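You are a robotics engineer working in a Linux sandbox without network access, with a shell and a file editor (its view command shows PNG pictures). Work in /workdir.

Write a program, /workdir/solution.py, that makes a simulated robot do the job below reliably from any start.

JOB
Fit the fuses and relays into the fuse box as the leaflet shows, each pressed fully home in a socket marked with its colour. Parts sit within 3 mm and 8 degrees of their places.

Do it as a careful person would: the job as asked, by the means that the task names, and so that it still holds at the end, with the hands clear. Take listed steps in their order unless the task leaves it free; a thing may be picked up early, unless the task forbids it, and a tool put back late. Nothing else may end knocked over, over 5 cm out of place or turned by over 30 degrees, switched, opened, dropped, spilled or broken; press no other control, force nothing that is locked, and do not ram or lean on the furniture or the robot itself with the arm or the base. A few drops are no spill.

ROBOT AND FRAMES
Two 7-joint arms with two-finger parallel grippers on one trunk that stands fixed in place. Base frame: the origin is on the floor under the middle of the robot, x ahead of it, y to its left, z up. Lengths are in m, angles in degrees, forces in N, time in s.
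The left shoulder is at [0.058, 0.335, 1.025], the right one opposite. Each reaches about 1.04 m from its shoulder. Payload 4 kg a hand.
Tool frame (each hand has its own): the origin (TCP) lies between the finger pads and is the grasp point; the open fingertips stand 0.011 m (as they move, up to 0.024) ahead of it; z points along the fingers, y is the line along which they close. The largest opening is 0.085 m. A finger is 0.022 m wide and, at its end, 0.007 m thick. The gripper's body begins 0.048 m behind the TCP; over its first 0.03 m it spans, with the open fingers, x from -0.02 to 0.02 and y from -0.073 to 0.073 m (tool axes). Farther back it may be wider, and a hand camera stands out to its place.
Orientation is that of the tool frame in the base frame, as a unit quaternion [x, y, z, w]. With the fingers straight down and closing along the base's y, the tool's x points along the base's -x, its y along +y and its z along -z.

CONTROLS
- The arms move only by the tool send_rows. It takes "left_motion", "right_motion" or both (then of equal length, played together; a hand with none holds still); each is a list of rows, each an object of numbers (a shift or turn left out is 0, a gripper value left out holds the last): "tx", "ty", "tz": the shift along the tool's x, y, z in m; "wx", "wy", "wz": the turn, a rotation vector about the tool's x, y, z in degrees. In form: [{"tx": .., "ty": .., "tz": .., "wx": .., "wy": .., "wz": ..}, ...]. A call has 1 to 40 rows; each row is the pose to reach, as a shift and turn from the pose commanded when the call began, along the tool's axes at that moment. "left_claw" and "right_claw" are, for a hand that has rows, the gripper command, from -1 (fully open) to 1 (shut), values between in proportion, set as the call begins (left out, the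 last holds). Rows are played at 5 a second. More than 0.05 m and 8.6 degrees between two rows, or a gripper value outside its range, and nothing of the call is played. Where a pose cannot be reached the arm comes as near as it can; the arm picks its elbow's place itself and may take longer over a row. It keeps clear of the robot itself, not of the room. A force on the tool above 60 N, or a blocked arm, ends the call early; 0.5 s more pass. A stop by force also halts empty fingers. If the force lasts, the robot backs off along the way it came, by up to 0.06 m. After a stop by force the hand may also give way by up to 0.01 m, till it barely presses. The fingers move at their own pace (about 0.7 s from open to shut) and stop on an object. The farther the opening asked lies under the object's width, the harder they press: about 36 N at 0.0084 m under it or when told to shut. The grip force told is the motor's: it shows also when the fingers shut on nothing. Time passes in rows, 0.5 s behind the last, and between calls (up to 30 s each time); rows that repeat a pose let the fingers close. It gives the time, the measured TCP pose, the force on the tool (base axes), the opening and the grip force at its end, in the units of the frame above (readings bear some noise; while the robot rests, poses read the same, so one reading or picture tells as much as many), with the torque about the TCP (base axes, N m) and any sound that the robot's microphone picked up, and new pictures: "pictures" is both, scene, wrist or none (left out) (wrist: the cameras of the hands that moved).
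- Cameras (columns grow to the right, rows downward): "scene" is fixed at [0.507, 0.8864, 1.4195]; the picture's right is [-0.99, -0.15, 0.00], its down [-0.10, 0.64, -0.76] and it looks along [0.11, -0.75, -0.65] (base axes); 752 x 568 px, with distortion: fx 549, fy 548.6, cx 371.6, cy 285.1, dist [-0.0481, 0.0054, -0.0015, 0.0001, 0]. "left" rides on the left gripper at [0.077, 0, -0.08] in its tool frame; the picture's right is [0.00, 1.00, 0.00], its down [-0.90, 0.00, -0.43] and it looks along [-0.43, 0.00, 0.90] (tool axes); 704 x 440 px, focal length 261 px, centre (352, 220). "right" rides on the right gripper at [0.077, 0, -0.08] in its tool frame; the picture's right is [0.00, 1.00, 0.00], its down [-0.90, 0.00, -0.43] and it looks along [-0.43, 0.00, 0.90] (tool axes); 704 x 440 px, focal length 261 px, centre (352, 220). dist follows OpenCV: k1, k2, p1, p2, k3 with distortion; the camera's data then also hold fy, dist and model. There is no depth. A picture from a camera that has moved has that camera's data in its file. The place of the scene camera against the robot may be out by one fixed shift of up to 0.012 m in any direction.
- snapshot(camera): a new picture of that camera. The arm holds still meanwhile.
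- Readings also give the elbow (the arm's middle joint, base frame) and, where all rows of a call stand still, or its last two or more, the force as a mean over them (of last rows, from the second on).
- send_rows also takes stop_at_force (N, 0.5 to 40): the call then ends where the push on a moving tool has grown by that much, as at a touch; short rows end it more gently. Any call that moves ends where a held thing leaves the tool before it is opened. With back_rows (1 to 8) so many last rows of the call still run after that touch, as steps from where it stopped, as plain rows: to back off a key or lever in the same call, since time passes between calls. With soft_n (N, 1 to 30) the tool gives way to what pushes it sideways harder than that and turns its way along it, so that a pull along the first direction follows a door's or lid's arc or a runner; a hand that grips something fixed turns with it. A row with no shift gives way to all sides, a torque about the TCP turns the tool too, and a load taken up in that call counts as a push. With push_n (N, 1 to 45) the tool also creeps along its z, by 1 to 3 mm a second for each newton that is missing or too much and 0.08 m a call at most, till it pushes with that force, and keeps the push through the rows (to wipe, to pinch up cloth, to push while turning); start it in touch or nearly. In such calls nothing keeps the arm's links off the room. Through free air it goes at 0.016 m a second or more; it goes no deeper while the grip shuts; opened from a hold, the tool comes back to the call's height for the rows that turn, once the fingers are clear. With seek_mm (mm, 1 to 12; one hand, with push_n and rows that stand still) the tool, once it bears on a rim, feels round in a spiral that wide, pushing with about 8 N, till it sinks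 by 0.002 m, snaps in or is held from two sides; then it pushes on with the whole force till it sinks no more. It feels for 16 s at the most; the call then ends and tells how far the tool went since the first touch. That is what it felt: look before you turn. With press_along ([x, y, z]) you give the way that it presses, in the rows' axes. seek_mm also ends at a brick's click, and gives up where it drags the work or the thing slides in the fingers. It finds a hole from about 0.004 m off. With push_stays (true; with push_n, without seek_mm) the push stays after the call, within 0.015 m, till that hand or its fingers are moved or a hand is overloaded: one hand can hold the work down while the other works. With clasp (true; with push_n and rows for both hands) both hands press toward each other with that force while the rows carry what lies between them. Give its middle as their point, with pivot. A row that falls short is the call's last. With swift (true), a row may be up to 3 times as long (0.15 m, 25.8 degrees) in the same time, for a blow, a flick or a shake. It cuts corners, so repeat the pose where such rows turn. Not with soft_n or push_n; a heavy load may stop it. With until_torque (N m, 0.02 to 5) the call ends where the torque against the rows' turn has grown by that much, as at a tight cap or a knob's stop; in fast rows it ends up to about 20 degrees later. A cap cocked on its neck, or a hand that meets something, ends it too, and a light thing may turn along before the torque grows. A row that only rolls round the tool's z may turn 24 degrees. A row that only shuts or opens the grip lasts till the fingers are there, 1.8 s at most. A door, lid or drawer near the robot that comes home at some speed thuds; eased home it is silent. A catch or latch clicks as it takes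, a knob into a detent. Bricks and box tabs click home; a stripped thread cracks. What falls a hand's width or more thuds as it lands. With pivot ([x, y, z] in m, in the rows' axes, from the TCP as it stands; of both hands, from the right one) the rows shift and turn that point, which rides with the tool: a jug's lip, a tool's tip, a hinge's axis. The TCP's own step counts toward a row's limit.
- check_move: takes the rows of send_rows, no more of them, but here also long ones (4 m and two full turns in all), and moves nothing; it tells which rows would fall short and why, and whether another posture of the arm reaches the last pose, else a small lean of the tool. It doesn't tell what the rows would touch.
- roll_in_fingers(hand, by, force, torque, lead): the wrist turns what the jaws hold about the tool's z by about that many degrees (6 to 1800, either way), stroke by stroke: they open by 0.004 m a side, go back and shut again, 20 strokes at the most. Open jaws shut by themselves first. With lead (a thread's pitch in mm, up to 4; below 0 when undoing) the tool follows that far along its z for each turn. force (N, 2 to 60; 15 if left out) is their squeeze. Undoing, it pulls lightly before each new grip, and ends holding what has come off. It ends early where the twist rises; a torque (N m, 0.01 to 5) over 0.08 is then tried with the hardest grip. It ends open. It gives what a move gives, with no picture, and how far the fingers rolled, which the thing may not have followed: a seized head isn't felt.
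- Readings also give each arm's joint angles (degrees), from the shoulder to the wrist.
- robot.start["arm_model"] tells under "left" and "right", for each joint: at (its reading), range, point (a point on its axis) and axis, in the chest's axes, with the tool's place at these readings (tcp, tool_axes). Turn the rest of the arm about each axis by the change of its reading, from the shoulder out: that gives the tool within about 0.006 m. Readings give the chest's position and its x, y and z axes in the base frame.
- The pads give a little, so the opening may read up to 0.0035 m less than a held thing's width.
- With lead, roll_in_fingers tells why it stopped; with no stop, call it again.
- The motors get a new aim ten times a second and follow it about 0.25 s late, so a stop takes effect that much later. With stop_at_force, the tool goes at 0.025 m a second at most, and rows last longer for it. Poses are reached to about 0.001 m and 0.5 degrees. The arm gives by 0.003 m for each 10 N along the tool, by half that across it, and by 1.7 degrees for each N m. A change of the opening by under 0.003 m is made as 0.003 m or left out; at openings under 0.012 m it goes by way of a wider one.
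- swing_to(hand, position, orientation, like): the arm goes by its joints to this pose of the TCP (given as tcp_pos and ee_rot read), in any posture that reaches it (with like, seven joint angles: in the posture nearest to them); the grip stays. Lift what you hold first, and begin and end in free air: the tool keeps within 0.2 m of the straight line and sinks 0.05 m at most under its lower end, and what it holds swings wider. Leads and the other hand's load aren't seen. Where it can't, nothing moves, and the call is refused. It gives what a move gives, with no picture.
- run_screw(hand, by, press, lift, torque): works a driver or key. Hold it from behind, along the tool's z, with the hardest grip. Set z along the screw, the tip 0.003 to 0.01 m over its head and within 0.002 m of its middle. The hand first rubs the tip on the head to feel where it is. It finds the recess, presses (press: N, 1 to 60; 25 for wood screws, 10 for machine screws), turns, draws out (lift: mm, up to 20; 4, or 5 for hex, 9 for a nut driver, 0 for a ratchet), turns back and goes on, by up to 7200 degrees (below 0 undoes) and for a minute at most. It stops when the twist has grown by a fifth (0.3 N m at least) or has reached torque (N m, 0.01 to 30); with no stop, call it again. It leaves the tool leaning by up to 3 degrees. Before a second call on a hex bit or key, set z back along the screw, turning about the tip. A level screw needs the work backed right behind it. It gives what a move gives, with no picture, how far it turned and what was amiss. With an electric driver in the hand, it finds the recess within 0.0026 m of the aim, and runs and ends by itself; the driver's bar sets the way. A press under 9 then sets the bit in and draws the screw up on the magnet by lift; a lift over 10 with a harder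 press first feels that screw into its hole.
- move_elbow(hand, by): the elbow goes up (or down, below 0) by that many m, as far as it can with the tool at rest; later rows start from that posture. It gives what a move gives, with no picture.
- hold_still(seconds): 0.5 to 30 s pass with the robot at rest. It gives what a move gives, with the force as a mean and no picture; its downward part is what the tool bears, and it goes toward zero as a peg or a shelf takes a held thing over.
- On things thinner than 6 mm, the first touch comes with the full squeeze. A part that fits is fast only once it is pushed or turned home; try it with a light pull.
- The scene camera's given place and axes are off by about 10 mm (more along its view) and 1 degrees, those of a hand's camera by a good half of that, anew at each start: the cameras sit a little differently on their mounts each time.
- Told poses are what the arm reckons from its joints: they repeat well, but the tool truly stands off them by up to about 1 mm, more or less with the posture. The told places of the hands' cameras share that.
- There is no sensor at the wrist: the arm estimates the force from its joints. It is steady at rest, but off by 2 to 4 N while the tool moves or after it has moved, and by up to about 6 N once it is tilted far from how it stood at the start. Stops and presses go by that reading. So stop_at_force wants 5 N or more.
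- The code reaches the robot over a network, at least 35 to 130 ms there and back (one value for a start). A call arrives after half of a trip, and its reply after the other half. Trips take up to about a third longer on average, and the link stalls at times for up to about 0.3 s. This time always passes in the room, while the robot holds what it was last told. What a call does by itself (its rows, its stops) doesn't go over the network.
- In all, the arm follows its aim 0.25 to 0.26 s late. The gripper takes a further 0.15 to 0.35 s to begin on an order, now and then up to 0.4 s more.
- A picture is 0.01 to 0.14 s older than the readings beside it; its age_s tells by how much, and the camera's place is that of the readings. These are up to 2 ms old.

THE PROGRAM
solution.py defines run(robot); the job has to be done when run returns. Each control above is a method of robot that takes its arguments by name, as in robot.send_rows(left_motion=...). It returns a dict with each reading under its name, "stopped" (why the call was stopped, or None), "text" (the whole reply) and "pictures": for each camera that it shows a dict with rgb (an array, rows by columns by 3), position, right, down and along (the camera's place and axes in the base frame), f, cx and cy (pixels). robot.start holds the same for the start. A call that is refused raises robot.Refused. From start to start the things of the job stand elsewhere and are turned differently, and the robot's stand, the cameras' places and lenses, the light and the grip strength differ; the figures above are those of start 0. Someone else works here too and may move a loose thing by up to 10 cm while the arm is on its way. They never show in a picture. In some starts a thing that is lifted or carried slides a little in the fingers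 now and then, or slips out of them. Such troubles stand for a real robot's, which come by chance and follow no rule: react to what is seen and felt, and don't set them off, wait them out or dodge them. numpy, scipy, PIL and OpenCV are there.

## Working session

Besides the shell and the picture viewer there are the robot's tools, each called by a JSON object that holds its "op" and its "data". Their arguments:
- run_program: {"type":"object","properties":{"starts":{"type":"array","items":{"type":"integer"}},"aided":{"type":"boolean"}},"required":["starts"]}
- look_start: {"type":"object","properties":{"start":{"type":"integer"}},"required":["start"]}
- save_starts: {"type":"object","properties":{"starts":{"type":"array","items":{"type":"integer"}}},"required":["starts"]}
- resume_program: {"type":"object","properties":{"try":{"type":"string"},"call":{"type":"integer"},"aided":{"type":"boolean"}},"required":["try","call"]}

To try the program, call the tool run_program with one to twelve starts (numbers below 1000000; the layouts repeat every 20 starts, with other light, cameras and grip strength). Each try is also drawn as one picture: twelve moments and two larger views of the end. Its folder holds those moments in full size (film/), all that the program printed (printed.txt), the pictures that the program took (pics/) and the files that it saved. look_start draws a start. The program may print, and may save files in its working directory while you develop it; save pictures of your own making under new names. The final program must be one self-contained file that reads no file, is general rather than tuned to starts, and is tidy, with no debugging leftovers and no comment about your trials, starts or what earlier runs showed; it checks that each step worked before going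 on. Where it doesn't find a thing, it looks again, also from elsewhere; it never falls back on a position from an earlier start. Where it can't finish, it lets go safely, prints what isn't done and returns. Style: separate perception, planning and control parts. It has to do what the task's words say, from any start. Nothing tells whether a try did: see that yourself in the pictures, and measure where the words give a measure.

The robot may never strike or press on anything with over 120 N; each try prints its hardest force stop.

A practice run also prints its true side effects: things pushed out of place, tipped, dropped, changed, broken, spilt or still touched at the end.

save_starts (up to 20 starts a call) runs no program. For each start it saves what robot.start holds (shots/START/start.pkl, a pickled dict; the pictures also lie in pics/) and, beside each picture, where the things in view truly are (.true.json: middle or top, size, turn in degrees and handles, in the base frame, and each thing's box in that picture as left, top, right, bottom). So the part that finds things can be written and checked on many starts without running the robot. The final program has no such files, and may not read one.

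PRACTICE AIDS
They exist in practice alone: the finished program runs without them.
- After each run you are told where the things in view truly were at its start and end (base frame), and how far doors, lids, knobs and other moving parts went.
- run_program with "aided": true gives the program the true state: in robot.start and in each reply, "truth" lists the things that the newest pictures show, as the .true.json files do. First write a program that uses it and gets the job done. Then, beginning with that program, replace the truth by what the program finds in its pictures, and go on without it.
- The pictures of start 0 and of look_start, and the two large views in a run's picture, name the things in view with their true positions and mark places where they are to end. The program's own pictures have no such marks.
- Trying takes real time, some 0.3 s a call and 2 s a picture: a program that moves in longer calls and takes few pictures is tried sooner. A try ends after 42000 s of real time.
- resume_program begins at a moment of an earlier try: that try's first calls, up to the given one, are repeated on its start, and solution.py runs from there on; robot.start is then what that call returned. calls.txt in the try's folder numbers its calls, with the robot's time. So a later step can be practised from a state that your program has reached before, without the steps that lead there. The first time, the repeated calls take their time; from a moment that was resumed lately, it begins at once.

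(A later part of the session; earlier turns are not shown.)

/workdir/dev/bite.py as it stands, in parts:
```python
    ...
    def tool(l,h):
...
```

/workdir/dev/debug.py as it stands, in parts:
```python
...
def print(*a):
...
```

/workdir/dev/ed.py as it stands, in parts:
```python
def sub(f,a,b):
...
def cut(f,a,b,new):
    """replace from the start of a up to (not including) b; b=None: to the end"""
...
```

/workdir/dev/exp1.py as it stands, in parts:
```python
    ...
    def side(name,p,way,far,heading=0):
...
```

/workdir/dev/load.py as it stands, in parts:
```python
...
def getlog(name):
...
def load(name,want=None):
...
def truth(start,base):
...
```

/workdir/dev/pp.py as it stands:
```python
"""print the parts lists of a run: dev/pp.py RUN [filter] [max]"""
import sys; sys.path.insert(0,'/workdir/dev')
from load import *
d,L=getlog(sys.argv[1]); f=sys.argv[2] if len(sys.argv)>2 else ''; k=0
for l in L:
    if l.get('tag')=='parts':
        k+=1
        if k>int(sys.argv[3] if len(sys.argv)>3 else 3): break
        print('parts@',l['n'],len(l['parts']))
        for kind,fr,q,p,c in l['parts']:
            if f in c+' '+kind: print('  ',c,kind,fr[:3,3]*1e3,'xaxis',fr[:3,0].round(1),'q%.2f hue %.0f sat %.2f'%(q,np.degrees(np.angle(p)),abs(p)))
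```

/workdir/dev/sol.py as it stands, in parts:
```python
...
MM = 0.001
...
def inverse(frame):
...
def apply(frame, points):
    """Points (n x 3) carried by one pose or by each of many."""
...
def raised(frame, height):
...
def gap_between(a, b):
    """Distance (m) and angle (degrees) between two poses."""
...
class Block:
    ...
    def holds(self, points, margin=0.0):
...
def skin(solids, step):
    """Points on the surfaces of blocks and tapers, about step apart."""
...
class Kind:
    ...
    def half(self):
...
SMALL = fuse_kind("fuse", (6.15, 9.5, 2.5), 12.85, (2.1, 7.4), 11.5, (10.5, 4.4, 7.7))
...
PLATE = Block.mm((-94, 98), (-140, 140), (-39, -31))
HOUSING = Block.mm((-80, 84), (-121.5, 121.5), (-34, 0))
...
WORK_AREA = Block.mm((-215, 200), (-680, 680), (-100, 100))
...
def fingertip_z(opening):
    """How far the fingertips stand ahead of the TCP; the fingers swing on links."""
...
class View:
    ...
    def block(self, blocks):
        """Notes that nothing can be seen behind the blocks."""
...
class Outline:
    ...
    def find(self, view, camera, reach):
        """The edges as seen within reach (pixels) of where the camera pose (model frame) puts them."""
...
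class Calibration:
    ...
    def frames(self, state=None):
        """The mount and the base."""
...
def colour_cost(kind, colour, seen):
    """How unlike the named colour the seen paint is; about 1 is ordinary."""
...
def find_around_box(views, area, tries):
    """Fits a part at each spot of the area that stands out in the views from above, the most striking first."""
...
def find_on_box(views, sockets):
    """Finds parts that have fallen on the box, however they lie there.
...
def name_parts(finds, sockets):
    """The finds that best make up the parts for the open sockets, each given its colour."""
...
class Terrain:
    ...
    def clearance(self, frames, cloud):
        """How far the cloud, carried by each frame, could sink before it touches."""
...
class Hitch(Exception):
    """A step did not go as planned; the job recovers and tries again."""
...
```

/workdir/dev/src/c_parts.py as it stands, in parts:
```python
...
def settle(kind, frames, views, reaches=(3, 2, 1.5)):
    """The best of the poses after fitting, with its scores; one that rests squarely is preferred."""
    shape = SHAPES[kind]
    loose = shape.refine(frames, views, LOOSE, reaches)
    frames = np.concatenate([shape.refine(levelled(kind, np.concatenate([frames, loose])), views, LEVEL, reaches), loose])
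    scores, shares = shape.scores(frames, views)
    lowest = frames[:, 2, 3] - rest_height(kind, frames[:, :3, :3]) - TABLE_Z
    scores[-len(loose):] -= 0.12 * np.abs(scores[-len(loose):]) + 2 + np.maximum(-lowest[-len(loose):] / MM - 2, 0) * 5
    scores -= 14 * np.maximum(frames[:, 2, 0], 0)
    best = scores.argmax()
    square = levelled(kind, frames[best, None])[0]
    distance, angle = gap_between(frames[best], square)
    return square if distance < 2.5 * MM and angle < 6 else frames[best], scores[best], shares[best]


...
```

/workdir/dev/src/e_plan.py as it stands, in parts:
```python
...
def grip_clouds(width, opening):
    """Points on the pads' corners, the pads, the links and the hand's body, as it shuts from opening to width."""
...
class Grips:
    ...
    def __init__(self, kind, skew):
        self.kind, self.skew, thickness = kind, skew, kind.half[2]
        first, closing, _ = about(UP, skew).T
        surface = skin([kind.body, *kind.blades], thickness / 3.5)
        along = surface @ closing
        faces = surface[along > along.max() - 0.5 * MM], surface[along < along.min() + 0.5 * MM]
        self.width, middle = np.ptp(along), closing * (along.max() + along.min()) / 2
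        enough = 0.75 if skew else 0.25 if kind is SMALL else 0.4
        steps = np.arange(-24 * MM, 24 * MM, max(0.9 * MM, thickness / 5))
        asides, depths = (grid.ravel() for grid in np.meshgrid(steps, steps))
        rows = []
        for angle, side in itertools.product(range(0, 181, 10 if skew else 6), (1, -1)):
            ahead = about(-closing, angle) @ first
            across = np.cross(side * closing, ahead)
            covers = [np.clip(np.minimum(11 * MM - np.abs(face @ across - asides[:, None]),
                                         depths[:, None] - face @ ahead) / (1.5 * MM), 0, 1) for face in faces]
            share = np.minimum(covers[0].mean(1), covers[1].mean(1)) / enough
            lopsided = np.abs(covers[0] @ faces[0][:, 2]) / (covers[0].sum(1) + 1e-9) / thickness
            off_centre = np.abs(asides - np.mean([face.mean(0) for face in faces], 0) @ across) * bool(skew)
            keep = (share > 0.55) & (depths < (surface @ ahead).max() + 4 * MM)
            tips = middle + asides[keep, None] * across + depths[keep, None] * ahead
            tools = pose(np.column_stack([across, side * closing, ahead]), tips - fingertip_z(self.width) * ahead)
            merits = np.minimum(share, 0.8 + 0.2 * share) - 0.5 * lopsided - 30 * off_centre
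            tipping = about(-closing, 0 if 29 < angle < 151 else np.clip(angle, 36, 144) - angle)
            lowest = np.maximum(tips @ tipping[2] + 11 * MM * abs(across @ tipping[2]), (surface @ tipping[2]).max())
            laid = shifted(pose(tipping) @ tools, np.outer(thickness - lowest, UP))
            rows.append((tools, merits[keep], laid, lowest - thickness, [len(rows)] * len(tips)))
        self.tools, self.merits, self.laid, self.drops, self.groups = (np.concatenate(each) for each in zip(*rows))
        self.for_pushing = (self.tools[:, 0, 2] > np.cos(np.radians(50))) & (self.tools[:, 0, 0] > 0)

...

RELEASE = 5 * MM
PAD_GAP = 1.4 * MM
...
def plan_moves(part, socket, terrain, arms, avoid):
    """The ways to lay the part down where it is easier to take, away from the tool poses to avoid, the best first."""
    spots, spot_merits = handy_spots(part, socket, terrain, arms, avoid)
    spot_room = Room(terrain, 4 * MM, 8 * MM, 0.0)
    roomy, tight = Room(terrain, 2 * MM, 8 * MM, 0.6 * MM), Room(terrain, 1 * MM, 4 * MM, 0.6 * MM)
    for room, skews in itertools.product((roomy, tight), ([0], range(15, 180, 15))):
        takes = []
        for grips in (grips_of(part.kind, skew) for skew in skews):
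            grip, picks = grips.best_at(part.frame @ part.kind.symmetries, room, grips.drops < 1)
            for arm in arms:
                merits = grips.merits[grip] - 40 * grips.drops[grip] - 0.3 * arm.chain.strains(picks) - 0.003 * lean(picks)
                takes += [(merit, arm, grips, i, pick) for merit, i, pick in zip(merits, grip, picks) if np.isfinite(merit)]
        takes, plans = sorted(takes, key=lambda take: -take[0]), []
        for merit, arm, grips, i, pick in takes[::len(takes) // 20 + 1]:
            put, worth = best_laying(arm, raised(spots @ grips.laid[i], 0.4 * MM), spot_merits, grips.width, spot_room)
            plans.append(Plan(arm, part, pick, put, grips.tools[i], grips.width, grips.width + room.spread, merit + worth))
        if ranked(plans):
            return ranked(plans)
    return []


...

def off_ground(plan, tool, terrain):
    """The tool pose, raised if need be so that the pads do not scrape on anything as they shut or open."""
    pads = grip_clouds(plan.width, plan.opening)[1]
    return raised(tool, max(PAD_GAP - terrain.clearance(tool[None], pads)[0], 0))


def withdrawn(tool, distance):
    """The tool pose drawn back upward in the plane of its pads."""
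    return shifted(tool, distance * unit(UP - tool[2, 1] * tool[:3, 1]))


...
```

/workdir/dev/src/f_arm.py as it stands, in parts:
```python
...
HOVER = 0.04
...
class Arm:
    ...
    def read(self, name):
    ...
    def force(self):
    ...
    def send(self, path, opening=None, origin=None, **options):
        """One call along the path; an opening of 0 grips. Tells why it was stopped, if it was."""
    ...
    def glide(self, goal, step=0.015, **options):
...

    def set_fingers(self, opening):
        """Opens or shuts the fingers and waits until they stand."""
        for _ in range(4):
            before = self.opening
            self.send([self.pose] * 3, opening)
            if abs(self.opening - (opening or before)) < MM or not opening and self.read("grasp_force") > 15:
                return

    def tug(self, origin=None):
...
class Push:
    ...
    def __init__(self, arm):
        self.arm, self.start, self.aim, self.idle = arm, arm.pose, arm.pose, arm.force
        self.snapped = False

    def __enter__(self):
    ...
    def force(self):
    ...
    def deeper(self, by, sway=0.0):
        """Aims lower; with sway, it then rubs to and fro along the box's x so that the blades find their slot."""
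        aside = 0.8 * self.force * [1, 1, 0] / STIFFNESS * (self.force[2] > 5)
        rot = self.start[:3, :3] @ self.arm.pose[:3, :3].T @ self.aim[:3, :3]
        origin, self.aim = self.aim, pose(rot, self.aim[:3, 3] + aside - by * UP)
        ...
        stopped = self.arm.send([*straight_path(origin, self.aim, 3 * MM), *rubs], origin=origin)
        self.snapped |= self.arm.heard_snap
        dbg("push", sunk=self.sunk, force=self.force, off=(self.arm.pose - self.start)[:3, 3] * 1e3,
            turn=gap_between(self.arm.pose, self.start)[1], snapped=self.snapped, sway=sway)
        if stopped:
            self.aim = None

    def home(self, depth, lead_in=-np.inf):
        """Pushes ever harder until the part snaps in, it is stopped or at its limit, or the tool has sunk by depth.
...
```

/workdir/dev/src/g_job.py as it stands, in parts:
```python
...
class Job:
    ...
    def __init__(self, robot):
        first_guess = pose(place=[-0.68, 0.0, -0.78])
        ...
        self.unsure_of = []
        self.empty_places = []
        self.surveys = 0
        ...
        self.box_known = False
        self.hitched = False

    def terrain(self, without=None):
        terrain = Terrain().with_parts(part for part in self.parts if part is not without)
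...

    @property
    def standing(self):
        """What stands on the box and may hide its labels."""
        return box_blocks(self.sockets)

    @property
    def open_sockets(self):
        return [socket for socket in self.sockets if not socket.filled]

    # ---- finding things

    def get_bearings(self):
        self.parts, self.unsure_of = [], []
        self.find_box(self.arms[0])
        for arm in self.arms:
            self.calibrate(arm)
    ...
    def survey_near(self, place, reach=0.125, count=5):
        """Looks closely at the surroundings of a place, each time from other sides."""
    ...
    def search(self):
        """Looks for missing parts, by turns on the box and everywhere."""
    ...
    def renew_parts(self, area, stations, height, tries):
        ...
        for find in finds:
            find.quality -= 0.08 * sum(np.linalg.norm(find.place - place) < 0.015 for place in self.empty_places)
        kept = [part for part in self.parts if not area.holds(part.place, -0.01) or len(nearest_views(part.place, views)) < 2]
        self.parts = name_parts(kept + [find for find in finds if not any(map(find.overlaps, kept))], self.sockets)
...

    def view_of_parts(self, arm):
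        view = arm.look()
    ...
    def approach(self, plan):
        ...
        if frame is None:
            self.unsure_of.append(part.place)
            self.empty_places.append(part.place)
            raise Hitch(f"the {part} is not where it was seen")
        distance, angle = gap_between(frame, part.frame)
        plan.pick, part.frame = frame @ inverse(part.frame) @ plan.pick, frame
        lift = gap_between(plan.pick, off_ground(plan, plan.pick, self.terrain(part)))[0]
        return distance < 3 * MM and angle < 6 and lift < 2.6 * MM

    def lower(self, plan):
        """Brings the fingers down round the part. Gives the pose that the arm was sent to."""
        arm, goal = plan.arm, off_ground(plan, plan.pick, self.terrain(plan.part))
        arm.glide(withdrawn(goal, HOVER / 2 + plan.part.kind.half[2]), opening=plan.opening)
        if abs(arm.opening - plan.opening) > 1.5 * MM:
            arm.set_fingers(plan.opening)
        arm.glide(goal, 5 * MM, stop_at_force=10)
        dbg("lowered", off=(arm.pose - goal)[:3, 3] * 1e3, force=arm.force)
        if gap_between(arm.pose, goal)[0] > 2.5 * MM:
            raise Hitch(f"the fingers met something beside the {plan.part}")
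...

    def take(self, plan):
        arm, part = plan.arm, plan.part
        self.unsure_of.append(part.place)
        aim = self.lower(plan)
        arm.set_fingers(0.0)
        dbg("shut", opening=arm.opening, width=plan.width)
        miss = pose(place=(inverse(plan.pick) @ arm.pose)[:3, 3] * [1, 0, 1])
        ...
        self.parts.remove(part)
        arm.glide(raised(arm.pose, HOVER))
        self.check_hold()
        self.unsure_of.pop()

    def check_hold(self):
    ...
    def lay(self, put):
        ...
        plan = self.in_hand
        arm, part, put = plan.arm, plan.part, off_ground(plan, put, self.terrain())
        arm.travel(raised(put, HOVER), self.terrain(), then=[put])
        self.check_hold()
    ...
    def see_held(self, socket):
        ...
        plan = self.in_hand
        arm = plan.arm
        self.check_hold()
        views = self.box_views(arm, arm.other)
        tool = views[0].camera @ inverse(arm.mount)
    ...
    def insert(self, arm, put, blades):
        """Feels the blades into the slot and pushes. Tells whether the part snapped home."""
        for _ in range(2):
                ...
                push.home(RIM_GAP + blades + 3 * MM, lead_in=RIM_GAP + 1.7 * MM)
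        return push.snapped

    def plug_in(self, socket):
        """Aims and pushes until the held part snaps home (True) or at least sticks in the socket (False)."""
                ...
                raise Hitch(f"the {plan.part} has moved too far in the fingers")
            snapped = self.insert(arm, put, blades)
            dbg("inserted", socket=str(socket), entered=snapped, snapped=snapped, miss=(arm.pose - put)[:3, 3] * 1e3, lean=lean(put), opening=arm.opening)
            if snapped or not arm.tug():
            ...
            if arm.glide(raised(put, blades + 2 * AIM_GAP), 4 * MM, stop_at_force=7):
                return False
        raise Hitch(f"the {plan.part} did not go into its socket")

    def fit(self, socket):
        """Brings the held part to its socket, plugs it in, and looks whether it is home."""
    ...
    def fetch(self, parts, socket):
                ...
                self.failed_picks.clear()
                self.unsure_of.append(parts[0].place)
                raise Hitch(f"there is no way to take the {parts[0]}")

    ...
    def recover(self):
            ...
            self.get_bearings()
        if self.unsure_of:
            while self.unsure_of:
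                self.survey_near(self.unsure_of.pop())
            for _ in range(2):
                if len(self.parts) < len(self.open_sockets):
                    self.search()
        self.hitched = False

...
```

View /tmp/m.png

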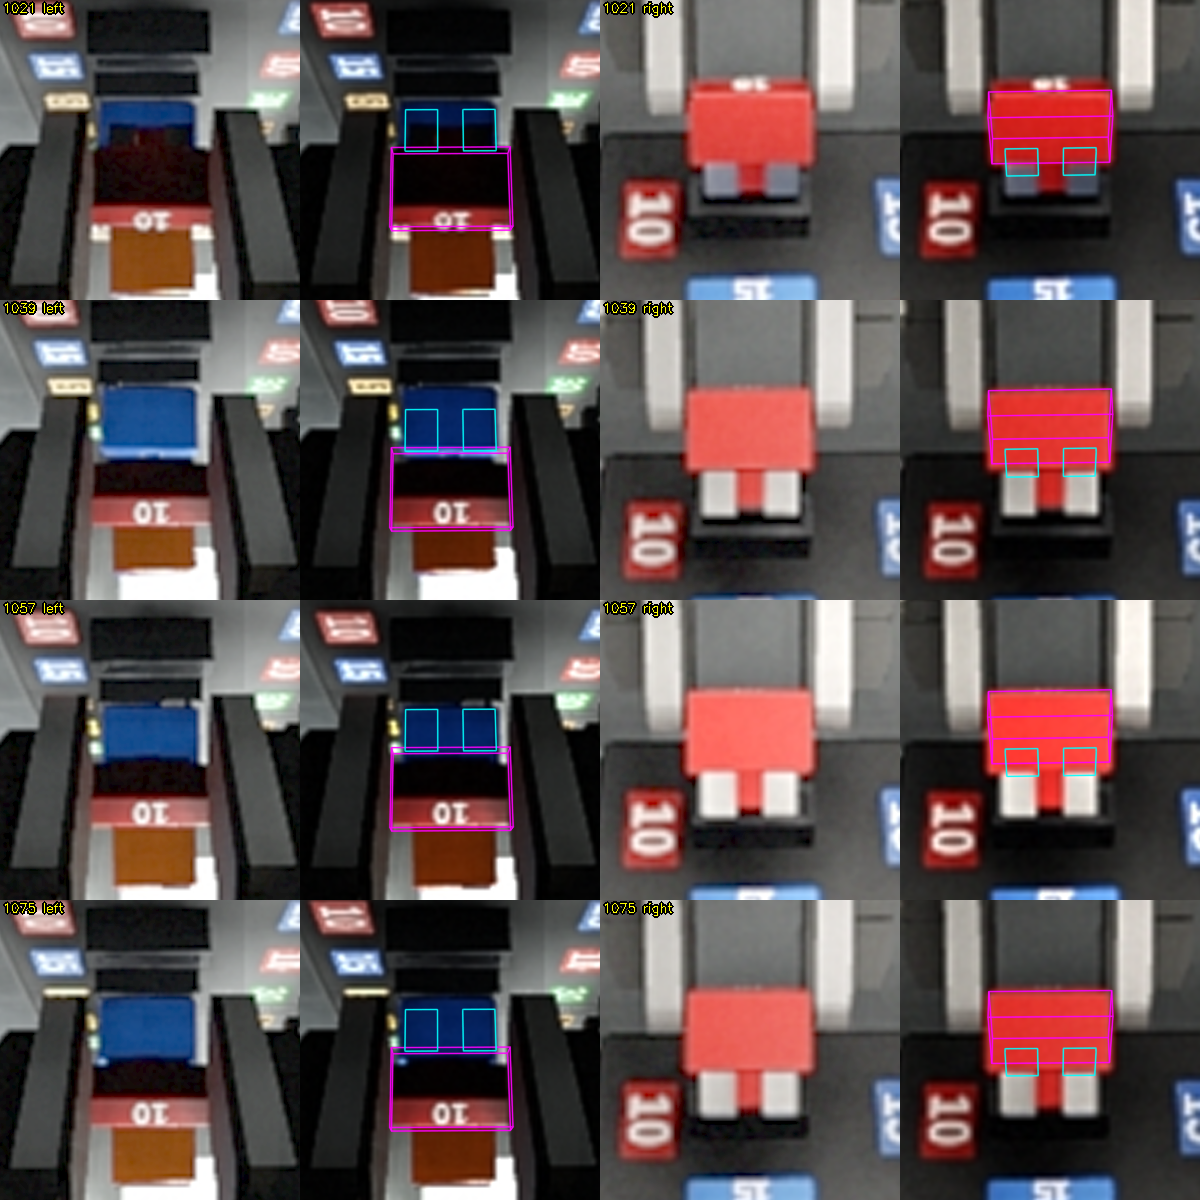

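```bash
cd /workdir && python3 - <<'E'
import sys; sys.path.insert(0,'dev')
from ed import *
# parts inside the box are impossible
sub('c_parts.py','''    scores -= 14 * np.maximum(frames[:, 2, 0], 0)
    best = scores.argmax()
''','''    cores = apply(frames, 0.5 * kind.body.corners)
    buried = (HOUSING.holds(cores) | PLATE.holds(cores)).any(1)
    scores, shares = scores - 14 * np.maximum(frames[:, 2, 0], 0) - 100 * buried, shares * ~buried
    best = scores.argmax()
''')
# doubt
sub('g_job.py','''            find.quality -= 0.08 * sum(np.linalg.norm(find.place - place) < 0.015 for place in self.empty_places)
''','''            doubts = sum(np.linalg.norm(find.place - place) < 0.015 for place in self.doubted_places)
            find.quality -= doubts * (0.08 if area is WORK_AREA else 0.2)
''')
sub('g_job.py','self.empty_places = []','self.doubted_places = []')
sub('g_job.py','''            self.unsure_of.append(part.place)
            self.empty_places.append(part.place)
''','''            self.doubt(part)
''')
sub('g_job.py','''                self.unsure_of.append(parts[0].place)
''','''                self.doubt(parts[0])
''')
sub('g_job.py','''    def view_of_parts(self, arm):''','''    def doubt(self, part):
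        """Forgets a part so that it is looked for anew; what is found at its place then counts for less."""
        self.parts.remove(part)
        self.unsure_of.append(part.place)
        self.doubted_places.append(part.place)

    def view_of_parts(self, arm):''')
# lift only as far as the bite allows
cut('e_plan.py','def off_ground(plan','def withdrawn','''def pad_lift(plan, tool, terrain):
    """How far the tool must be raised so that the pads do not scrape on anything as they shut or open."""
    return max(PAD_GAP - terrain.clearance(tool[None], grip_clouds(plan.width, plan.opening)[1])[0], 0)


''')
cut('e_plan.py','''    @property
    def least_width''','RELEASE = 5','''    @property
    def least_width(self):
        """Below this opening the fingers do not hold the part; pinched askew, it may turn square."""
        return min(self.width, 2 * self.part.kind.half[1]) - 2 * MM

    @property
    def spare_depth(self):
        """How much less deep the pads could reach and still have a safe hold."""
        kind = self.part.kind
        x, y, z = apply(inverse(self.grip), skin([kind.body, *kind.blades], MM)).T
        depths = np.minimum(11 * MM - np.abs(x), fingertip_z(self.width) - z)
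        return max(min(depths[side > side.max() - 0.5 * MM].max() for side in (y, -y)) - 2.3 * MM, 0)


''')
sub('g_job.py','''        lift = gap_between(plan.pick, off_ground(plan, plan.pick, self.terrain(part)))[0]
        return distance < 3 * MM and angle < 6 and lift < 2.6 * MM
''','''        return distance < 3 * MM and angle < 6 and pad_lift(plan, plan.pick, self.terrain(part)) < 2.6 * MM
''')
sub('g_job.py','''        arm, goal = plan.arm, off_ground(plan, plan.pick, self.terrain(plan.part))
''','''        arm = plan.arm
        goal = raised(plan.pick, min(pad_lift(plan, plan.pick, self.terrain(plan.part)), plan.spare_depth))
''')
sub('g_job.py','''        arm, part, put = plan.arm, plan.part, off_ground(plan, put, self.terrain())
''','''        arm, part, put = plan.arm, plan.part, raised(put, pad_lift(plan, put, self.terrain()))
''')
# shut in two stages
sub('g_job.py','''    def take(self, plan):
''','''    def take(self, plan):
        """Takes hold of the part and lifts it. The full squeeze comes only once it is off the ground."""
''')
sub('g_job.py','''        arm.set_fingers(0.0)
''','''        arm.set_fingers(plan.least_width - 2 * MM)
''')
sub('g_job.py','''        arm.glide(raised(arm.pose, HOVER))
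        self.check_hold()
''','''        arm.glide(raised(arm.pose, HOVER), opening=0.0)
        self.check_hold()
''')
cut('f_arm.py','    def set_fingers','    def tug','''    def set_fingers(self, opening):
        """Opens or shuts the fingers and waits until they are there or hold something."""
        for _ in range(4):
            self.send([self.pose] * 3, opening)
            if abs(self.opening - opening) < MM or self.opening > opening and self.read("grasp_force") > 15:
                return

''')
# grips
sub('e_plan.py','''        enough = 0.75 if skew else 0.25 if kind is SMALL else 0.4
''','''        enough = 0.75 if skew else 0.25 if kind is SMALL else 0.4
        brim = min(thickness, 4.5 * MM) if skew else 1.5 * MM
''')
sub('e_plan.py','face @ ahead) / (1.5 * MM), 0, 1)','face @ ahead) / brim, 0, 1)')
sub('e_plan.py','''    for room, skews in itertools.product((roomy, tight), ([0], range(15, 180, 15))):''','''    for skews, room in itertools.product(([0], range(15, 180, 15)), (roomy, tight)):''')
# one hard push is enough
sub('g_job.py','''        """Feels the blades into the slot and pushes. Tells whether the part snapped home."""''','''        """Feels the blades into the slot and pushes. Gives the push, which tells how that went."""''')
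sub('g_job.py','''        return push.snapped

''','''        return push

''')
sub('g_job.py','''            snapped = self.insert(arm, put, blades)
''','''            push = self.insert(arm, put, blades)
            snapped = push.snapped
''')
sub('g_job.py','''                return False
        raise Hitch''','''                return False
            if push.hardest > 30:
                break
        raise Hitch''')
sub('f_arm.py','''        self.snapped = False
''','''        self.snapped, self.hardest = False, 0.0
''')
sub('f_arm.py','''        self.snapped |= self.arm.heard_snap
''','''        self.snapped, self.hardest = self.snapped or self.arm.heard_snap, max(self.hardest, self.force[2])
''')
E
grep -n "width" dev/kinsim.py | head; export OMP_NUM_THREADS=1 OPENBLAS_NUM_THREADS=1
sed -i 's/r\[h+._opening.\]=max(o,s.width) if o<1e-6 else o; r\[h+._grasp_force.\]=36\*(o<1e-6)/r[h+"_opening"]=max(o,s.width) if s.width and o<s.width else o; r[h+"_grasp_force"]=36*(o<max(s.width,1e-6))/' dev/kinsim.py
python3 dev/build.py debug; (python3 dev/kinsim.py 0 2 7 8 14 > /tmp/k1.txt 2>&1 &) ; python3 dev/kinsim.py 16 3 6 10 15; sleep 20; cat /tmp/k1.txt
```

```text
10:        s.start=start; s.r=dict(start); s.n=0; s.width=0; s.rows=0
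32:            o=(1-kw[h+'_claw'])/2*FULL_OPENING; r[h+'_opening']=max(o,s.width) if o<1e-6 else o; r[h+'_grasp_force']=36*(o<1e-6)
58:        def take(s,plan): rb.width=plan.width; Job.take(s,plan); rb.width=0
60:            rb.width=0; Job.drag(s,plan); plan.part.frame=shifted(plan.part.frame,(plan.put-plan.pick)[:3,3])
2415 lines
start 16 cpu 45 calls 503 rows 2607 moves 10 drags 1 swings 0 elbows 12 nowatch 0 short 0 hitches []
not done: yellow fuse (step 5)
start 3 cpu 41 calls 494 rows 2671 moves 10 drags 1 swings 0 elbows 11 nowatch 0 short 0 hitches []
not done: tan fuse (step 5)
start 6 cpu 45 calls 521 rows 2618 moves 12 drags 0 swings 1 elbows 18 nowatch 0 short 0 hitches [' way to take the tan fuse']
start 10 cpu 43 calls 514 rows 2757 moves 10 drags 1 swings 0 elbows 11 nowatch 0 short 0 hitches []
start 15 cpu 43 calls 501 rows 2672 moves 10 drags 0 swings 0 elbows 17 nowatch 1 short 0 hitches []
start 0 cpu 53 calls 571 rows 2934 moves 14 drags 1 swings 1 elbows 10 nowatch 0 short 0 hitches []
start 2 cpu 52 calls 597 rows 3144 moves 15 drags 1 swings 0 elbows 14 nowatch 0 short 0 hitches []
start 7 cpu 51 calls 562 rows 2914 moves 14 drags 0 swings 0 elbows 10 nowatch 0 short 0 hitches []
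start 8 cpu 48 calls 554 rows 2920 moves 13 drags 0 swings 1 elbows 11 nowatch 0 short 0 hitches []
```

```bash
cd /workdir && export OMP_NUM_THREADS=1 OPENBLAS_NUM_THREADS=1; cat /tmp/k1.txt | tail -1; python3 - <<'E'
import pickle,numpy as np
np.set_printoptions(precision=2,suppress=True)
for k in (3,6):
    c=pickle.load(open(f'/workdir/dev/cache/{k}.pkl','rb')); print(k,c['name'],len(c['parts']))
    for n,f,q,p,col in c['parts']:
        if col in('tan',) or (k==3 and col=='yellow'): print('  ',n,col,f[:3,3]*1e3,f[:3,0],f[:3,2],q)
E
python3 dev/kinsim.py 6 -v | tail -8 | cut -c1-200; python3 dev/pp.py 020_start206 'tan' 1; ls dev/cache; cat dev/cache.py
```

```text
start 14 cpu 42 calls 530 rows 2872 moves 11 drags 1 swings 0 elbows 12 nowatch 0 short 1 hitches []
3 008_start3 17
   relay yellow [  72.04 -201.76  -23.54] [0.88 0.47 0.02] [-0.02 -0.    1.  ] 0.7287367504549814
   fuse yellow [ 77.87 380.16 -36.05] [ 0.63 -0.77  0.09] [-0.09  0.05  1.  ] 0.7704781945793835
   fuse tan [110.65 348.45 -35.02] [ 0.43 -0.9   0.01] [-0.03 -0.01  1.  ] 0.712638771204636
   fuse tan [136.17  11.43 -35.04] [-0.94  0.35  0.04] [ 0.04 -0.01  1.  ] 0.6816683101822134
6 008_start6 18
   fuse tan [-154.86 -410.63  -35.05] [-0.01  1.    0.07] [ 0.97  0.03 -0.25] 0.5278358654261672
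   fuse tan [-124.84  307.51  -36.37] [0.93 0.38 0.  ] [-0. -0.  1.] 0.7660541083233412
376 MOVE green fuse l (84 162 -13)[h52 t12 up>h-30 t12 up] tug5.0 
391 FIT green fuse l (101 188 -18)[h-30 t60 up>h-90 t30 dn] ELBOWl57 tug5.0 
411 MOVE yellow fuse l (-131 185 -13)[h80 t2 dn>h-119 t0 dn] tug5.0 
428 FIT yellow fuse l (-125 136 -18)[h-90 t60 up>h-90 t30 dn] ELBOWl87 tug5.0 ELBOWr87 HITCH@449 there is no way to take the tan fuse 
451 MOVE blue fuse l (102 387 -18)[h75 t60 up>h45 t60 up] ELBOWl73 tug5.0 
467 FIT blue fuse l (99 380 -18)[h0 t60 up>h-90 t30 dn] tug5.0 
484 MOVE red fuse l (60 243 -15)[h-23 t0 up>h-3 t0 up] tug5.0 
499 FIT red fuse l (-133 354 -18)[h-60 t60 up>h-90 t30 dn] ELBOWl73 tug5.0
parts@ 91 18
   tan fuse [-124.3  307.2  -36.5] xaxis [0.9 0.4 0. ] q0.80 hue 36 sat 0.37
   tan fuse [-64.6 371.1 -36.5] xaxis [ 0.5  0.9 -0. ] q0.78 hue 35 sat 0.44
0.pkl
1.pkl
10.pkl
11.pkl
12.pkl
13.pkl
14.pkl
15.pkl
16.pkl
17.pkl
18.pkl
19.pkl
2.pkl
3.pkl
4.pkl
5.pkl
6.pkl
7.pkl
8.pkl
9.pkl
import sys; sys.path.insert(0,'/workdir/dev')
from load import *
for name in sys.argv[1:]:
    job,V=load(name); V=[v for v in V if v.tag=='survey'][:16]
    F=find_parts(V,job.sockets,WORK_AREA,45); P=name_parts(F,job.sockets)
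    s=name.split('start')[1]
    pickle.dump(dict(name=name,parts=[(p.kind.name,p.frame,p.quality,p.paint,p.colour) for p in P],extras=[(p.kind.name,p.frame,p.quality,p.paint) for p in F if p not in P]),open(f'/workdir/dev/cache/{s}.pkl','wb'))
```

```bash
cd /workdir && export OMP_NUM_THREADS=1 OPENBLAS_NUM_THREADS=1; cat > dev/fin.py <<'E'
"""the first survey of each run through the current finder: errors and margins"""
import sys; sys.path.insert(0,'/workdir/dev')
from load import *
for d in sorted(sum((glob.glob('/workdir/runs/'+p) for p in sys.argv[1:]),[])):
    name=d.split('/')[-1]; L=getlog(name)[1]; n1=[l['n'] for l in L if l.get('tag')=='parts'][0]
    job,V=load(name,want={l['n'] for l in L if l.get('tag')=='survey' and l['n']<=n1})
    for v in V: v.block([HOUSING,*job.standing])
    F=find_around_box(V,WORK_AREA,45)+find_on_box(V,job.sockets); P=name_parts(F,job.sockets)
    s=int(name.split('start')[1]); T=truth(s,job.arms[0].chain.base); out=[]
    for t in T:
        m=[p for p in P if np.linalg.norm(p.place-t['c'])<0.008]
        if not m or m[0].kind is not t['kind'] or m[0].colour!=t['colour']: out.append('MISS %s %s %s got %s'%(t['colour'],t['kind'].name,(t['c']*1e3).round(),[str(p) for p in m]))
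    cost=lambda p,c:colour_cost(p.kind,c,p.paint)+50*(0.8-p.quality)
    worst=[]
    for p in P:
        J=[(cost(j,p.colour),j) for j in F if j not in P and j.kind is p.kind]
        if J: c,j=min(J,key=lambda x:x[0]); worst.append((c-cost(p,p.colour),str(p),p.quality,j.quality,(j.place*1e3).round().tolist()))
    worst.sort(); print(name[1:],len(P),'of',len(F),'minq %.2f'%min(p.quality for p in P),*out,'|',*['%s +%.0f (q%.2f vs %.2f at %s)'%(w[1],w[0],w[2],w[3],w[4]) for w in worst[:2]],flush=True)
    pickle.dump(dict(name=name,parts=[(p.kind.name,p.frame,p.quality,p.paint,p.colour) for p in P]),open(f'/workdir/dev/cache/{s%20}.pkl','wb'))
E
(python3 dev/fin.py '018_*' > /tmp/f1.txt 2>&1 &); timeout 560 python3 dev/fin.py '020_*'; sleep 5; cat /tmp/f1.txt
```

```text
20_start200 18 of 25 minq 0.66 | blue fuse +15 (q0.78 vs 0.70 at [-152.0, -222.0, -29.0]) tan fuse +16 (q0.76 vs 0.53 at [-82.0, -190.0, -31.0])
20_start202 18 of 22 minq 0.58 | tan fuse +7 (q0.68 vs 0.60 at [15.0, -189.0, -31.0]) tan fuse +11 (q0.75 vs 0.60 at [15.0, -189.0, -31.0])
20_start203 18 of 22 minq 0.62 | tan fuse +15 (q0.71 vs 0.48 at [-83.0, -376.0, -30.0]) blue fuse +19 (q0.74 vs 0.55 at [178.0, -398.0, -35.0])
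20_start204 18 of 23 minq 0.60 | tan fuse +9 (q0.67 vs 0.55 at [-10.0, -375.0, -31.0]) tan fuse +13 (q0.74 vs 0.55 at [-10.0, -375.0, -31.0])
20_start206 18 of 21 minq 0.61 | blue fuse +24 (q0.81 vs 0.54 at [-152.0, -138.0, -29.0]) blue fuse +26 (q0.83 vs 0.54 at [-152.0, -138.0, -29.0])
20_start207 18 of 26 minq 0.61 | tan fuse +6 (q0.73 vs 0.65 at [-148.0, -203.0, -29.0]) tan fuse +8 (q0.77 vs 0.65 at [-148.0, -203.0, -29.0])
20_start208 18 of 21 minq 0.61 | blue fuse +17 (q0.77 vs 0.64 at [-152.0, -251.0, -29.0]) blue fuse +18 (q0.80 vs 0.64 at [-152.0, -251.0, -29.0])
20_start213 18 of 20 minq 0.55 | tan fuse +14 (q0.78 vs 0.56 at [-152.0, -391.0, -29.0]) tan fuse +14 (q0.81 vs 0.56 at [-152.0, -391.0, -29.0])
20_start214 18 of 28 minq 0.64 | tan fuse +16 (q0.82 vs 0.58 at [-83.0, -189.0, -31.0]) tan fuse +18 (q0.85 vs 0.58 at [-83.0, -189.0, -31.0])
20_start216 18 of 22 minq 0.66 | orange large fuse +20 (q0.79 vs 0.47 at [-157.0, -30.0, -25.0]) tan fuse +20 (q0.78 vs 0.47 at [-97.0, 121.0, -27.0])
18_start101 18 of 22 minq 0.59 | tan fuse +8 (q0.71 vs 0.57 at [-153.0, -27.0, -29.0]) tan fuse +12 (q0.79 vs 0.57 at [-153.0, -27.0, -29.0])
18_start105 18 of 23 minq 0.62 | tan fuse +10 (q0.75 vs 0.55 at [-155.0, -400.0, -35.0]) tan fuse +10 (q0.75 vs 0.55 at [-155.0, -400.0, -35.0])
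18_start107 18 of 26 minq 0.62 | tan fuse +8 (q0.66 vs 0.56 at [-72.0, -189.0, -31.0]) blue fuse +9 (q0.75 vs 0.59 at [-152.0, -123.0, -26.0])
18_start108 18 of 22 minq 0.63 | tan fuse +11 (q0.73 vs 0.63 at [91.0, 37.0, 61.0]) tan fuse +12 (q0.76 vs 0.63 at [91.0, 37.0, 61.0])
18_start110 18 of 21 minq 0.74 | blue fuse +18 (q0.78 vs 0.61 at [-152.0, -94.0, -29.0]) blue fuse +19 (q0.80 vs 0.61 at [-152.0, -94.0, -29.0])
18_start111 18 of 24 minq 0.67 MISS red large fuse [ -38. -373.  -34.] got [] | tan fuse +10 (q0.77 vs 0.58 at [-160.0, -151.0, -34.0]) yellow fuse +11 (q0.70 vs 0.58 at [-160.0, -151.0, -34.0])
18_start112 18 of 21 minq 0.64 | tan fuse +9 (q0.69 vs 0.51 at [-160.0, -96.0, -34.0]) yellow fuse +12 (q0.71 vs 0.51 at [-160.0, -96.0, -34.0])
18_start115 18 of 23 minq 0.60 | orange large fuse +11 (q0.64 vs 0.49 at [-158.0, 54.0, -25.0]) tan fuse +13 (q0.74 vs 0.55 at [-84.0, -189.0, -31.0])
18_start118 18 of 21 minq 0.63 | tan fuse +13 (q0.63 vs 0.46 at [-83.0, -376.0, -31.0]) tan fuse +17 (q0.72 vs 0.46 at [-83.0, -376.0, -31.0])
18_start119 18 of 22 minq 0.61 | tan fuse +12 (q0.73 vs 0.58 at [15.0, -189.0, -32.0]) tan fuse +13 (q0.79 vs 0.58 at [15.0, -189.0, -32.0])
```

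```bash
cd /workdir && python3 - <<'E'
import sys; sys.path.insert(0,'dev')
from ed import *
sub('g_job.py','''            doubts = sum(np.linalg.norm(find.place - place) < 0.015 for place in self.doubted_places)
            find.quality -= doubts * (0.08 if area is WORK_AREA else 0.2)
''','''            find.quality -= 0.08 * self.doubts_about(find)
''')
cut('g_job.py','    def doubt(self, part):','    def view_of_parts','''    def doubts_about(self, part):
        return sum(np.linalg.norm(part.place - place) < 0.015 for place in self.doubted_places)

    def doubt(self, part):
        """Forgets a part so that it is looked for anew: at first near its place, and if that does not help, everywhere."""
        self.parts.remove(part)
        self.doubted_places.append(part.place)
        if self.doubts_about(part) < 3:
            self.unsure_of.append(part.place)

''')
cut('g_job.py','''        if self.unsure_of:
            while''','        self.hitched = False\n\n    def persist','''        while self.unsure_of:
            self.survey_near(self.unsure_of.pop())
        for _ in range(2):
            if len(self.parts) < len(self.open_sockets):
                self.search()
''')
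sub('g_job.py','''            arm.set_fingers(plan.opening)
            raise Hitch(f"the {part} could not be taken as planned")''','''            arm.set_fingers(plan.opening)
            self.unsure_of.pop()
            self.doubt(part)
            raise Hitch(f"the {part} could not be taken as planned")''')
E
export OMP_NUM_THREADS=1 OPENBLAS_NUM_THREADS=1; python3 dev/build.py debug; (python3 dev/kinsim.py 3 > /tmp/k1.txt 2>&1 &) ; python3 dev/kinsim.py 6; sleep 8; cat /tmp/k1.txt
```

```text
2419 lines
start 6 cpu 41 calls 545 rows 2819 moves 13 drags 0 swings 0 elbows 16 nowatch 0 short 0 hitches []
start 3 cpu 37 calls 508 rows 2709 moves 10 drags 1 swings 0 elbows 11 nowatch 0 short 0 hitches []
```

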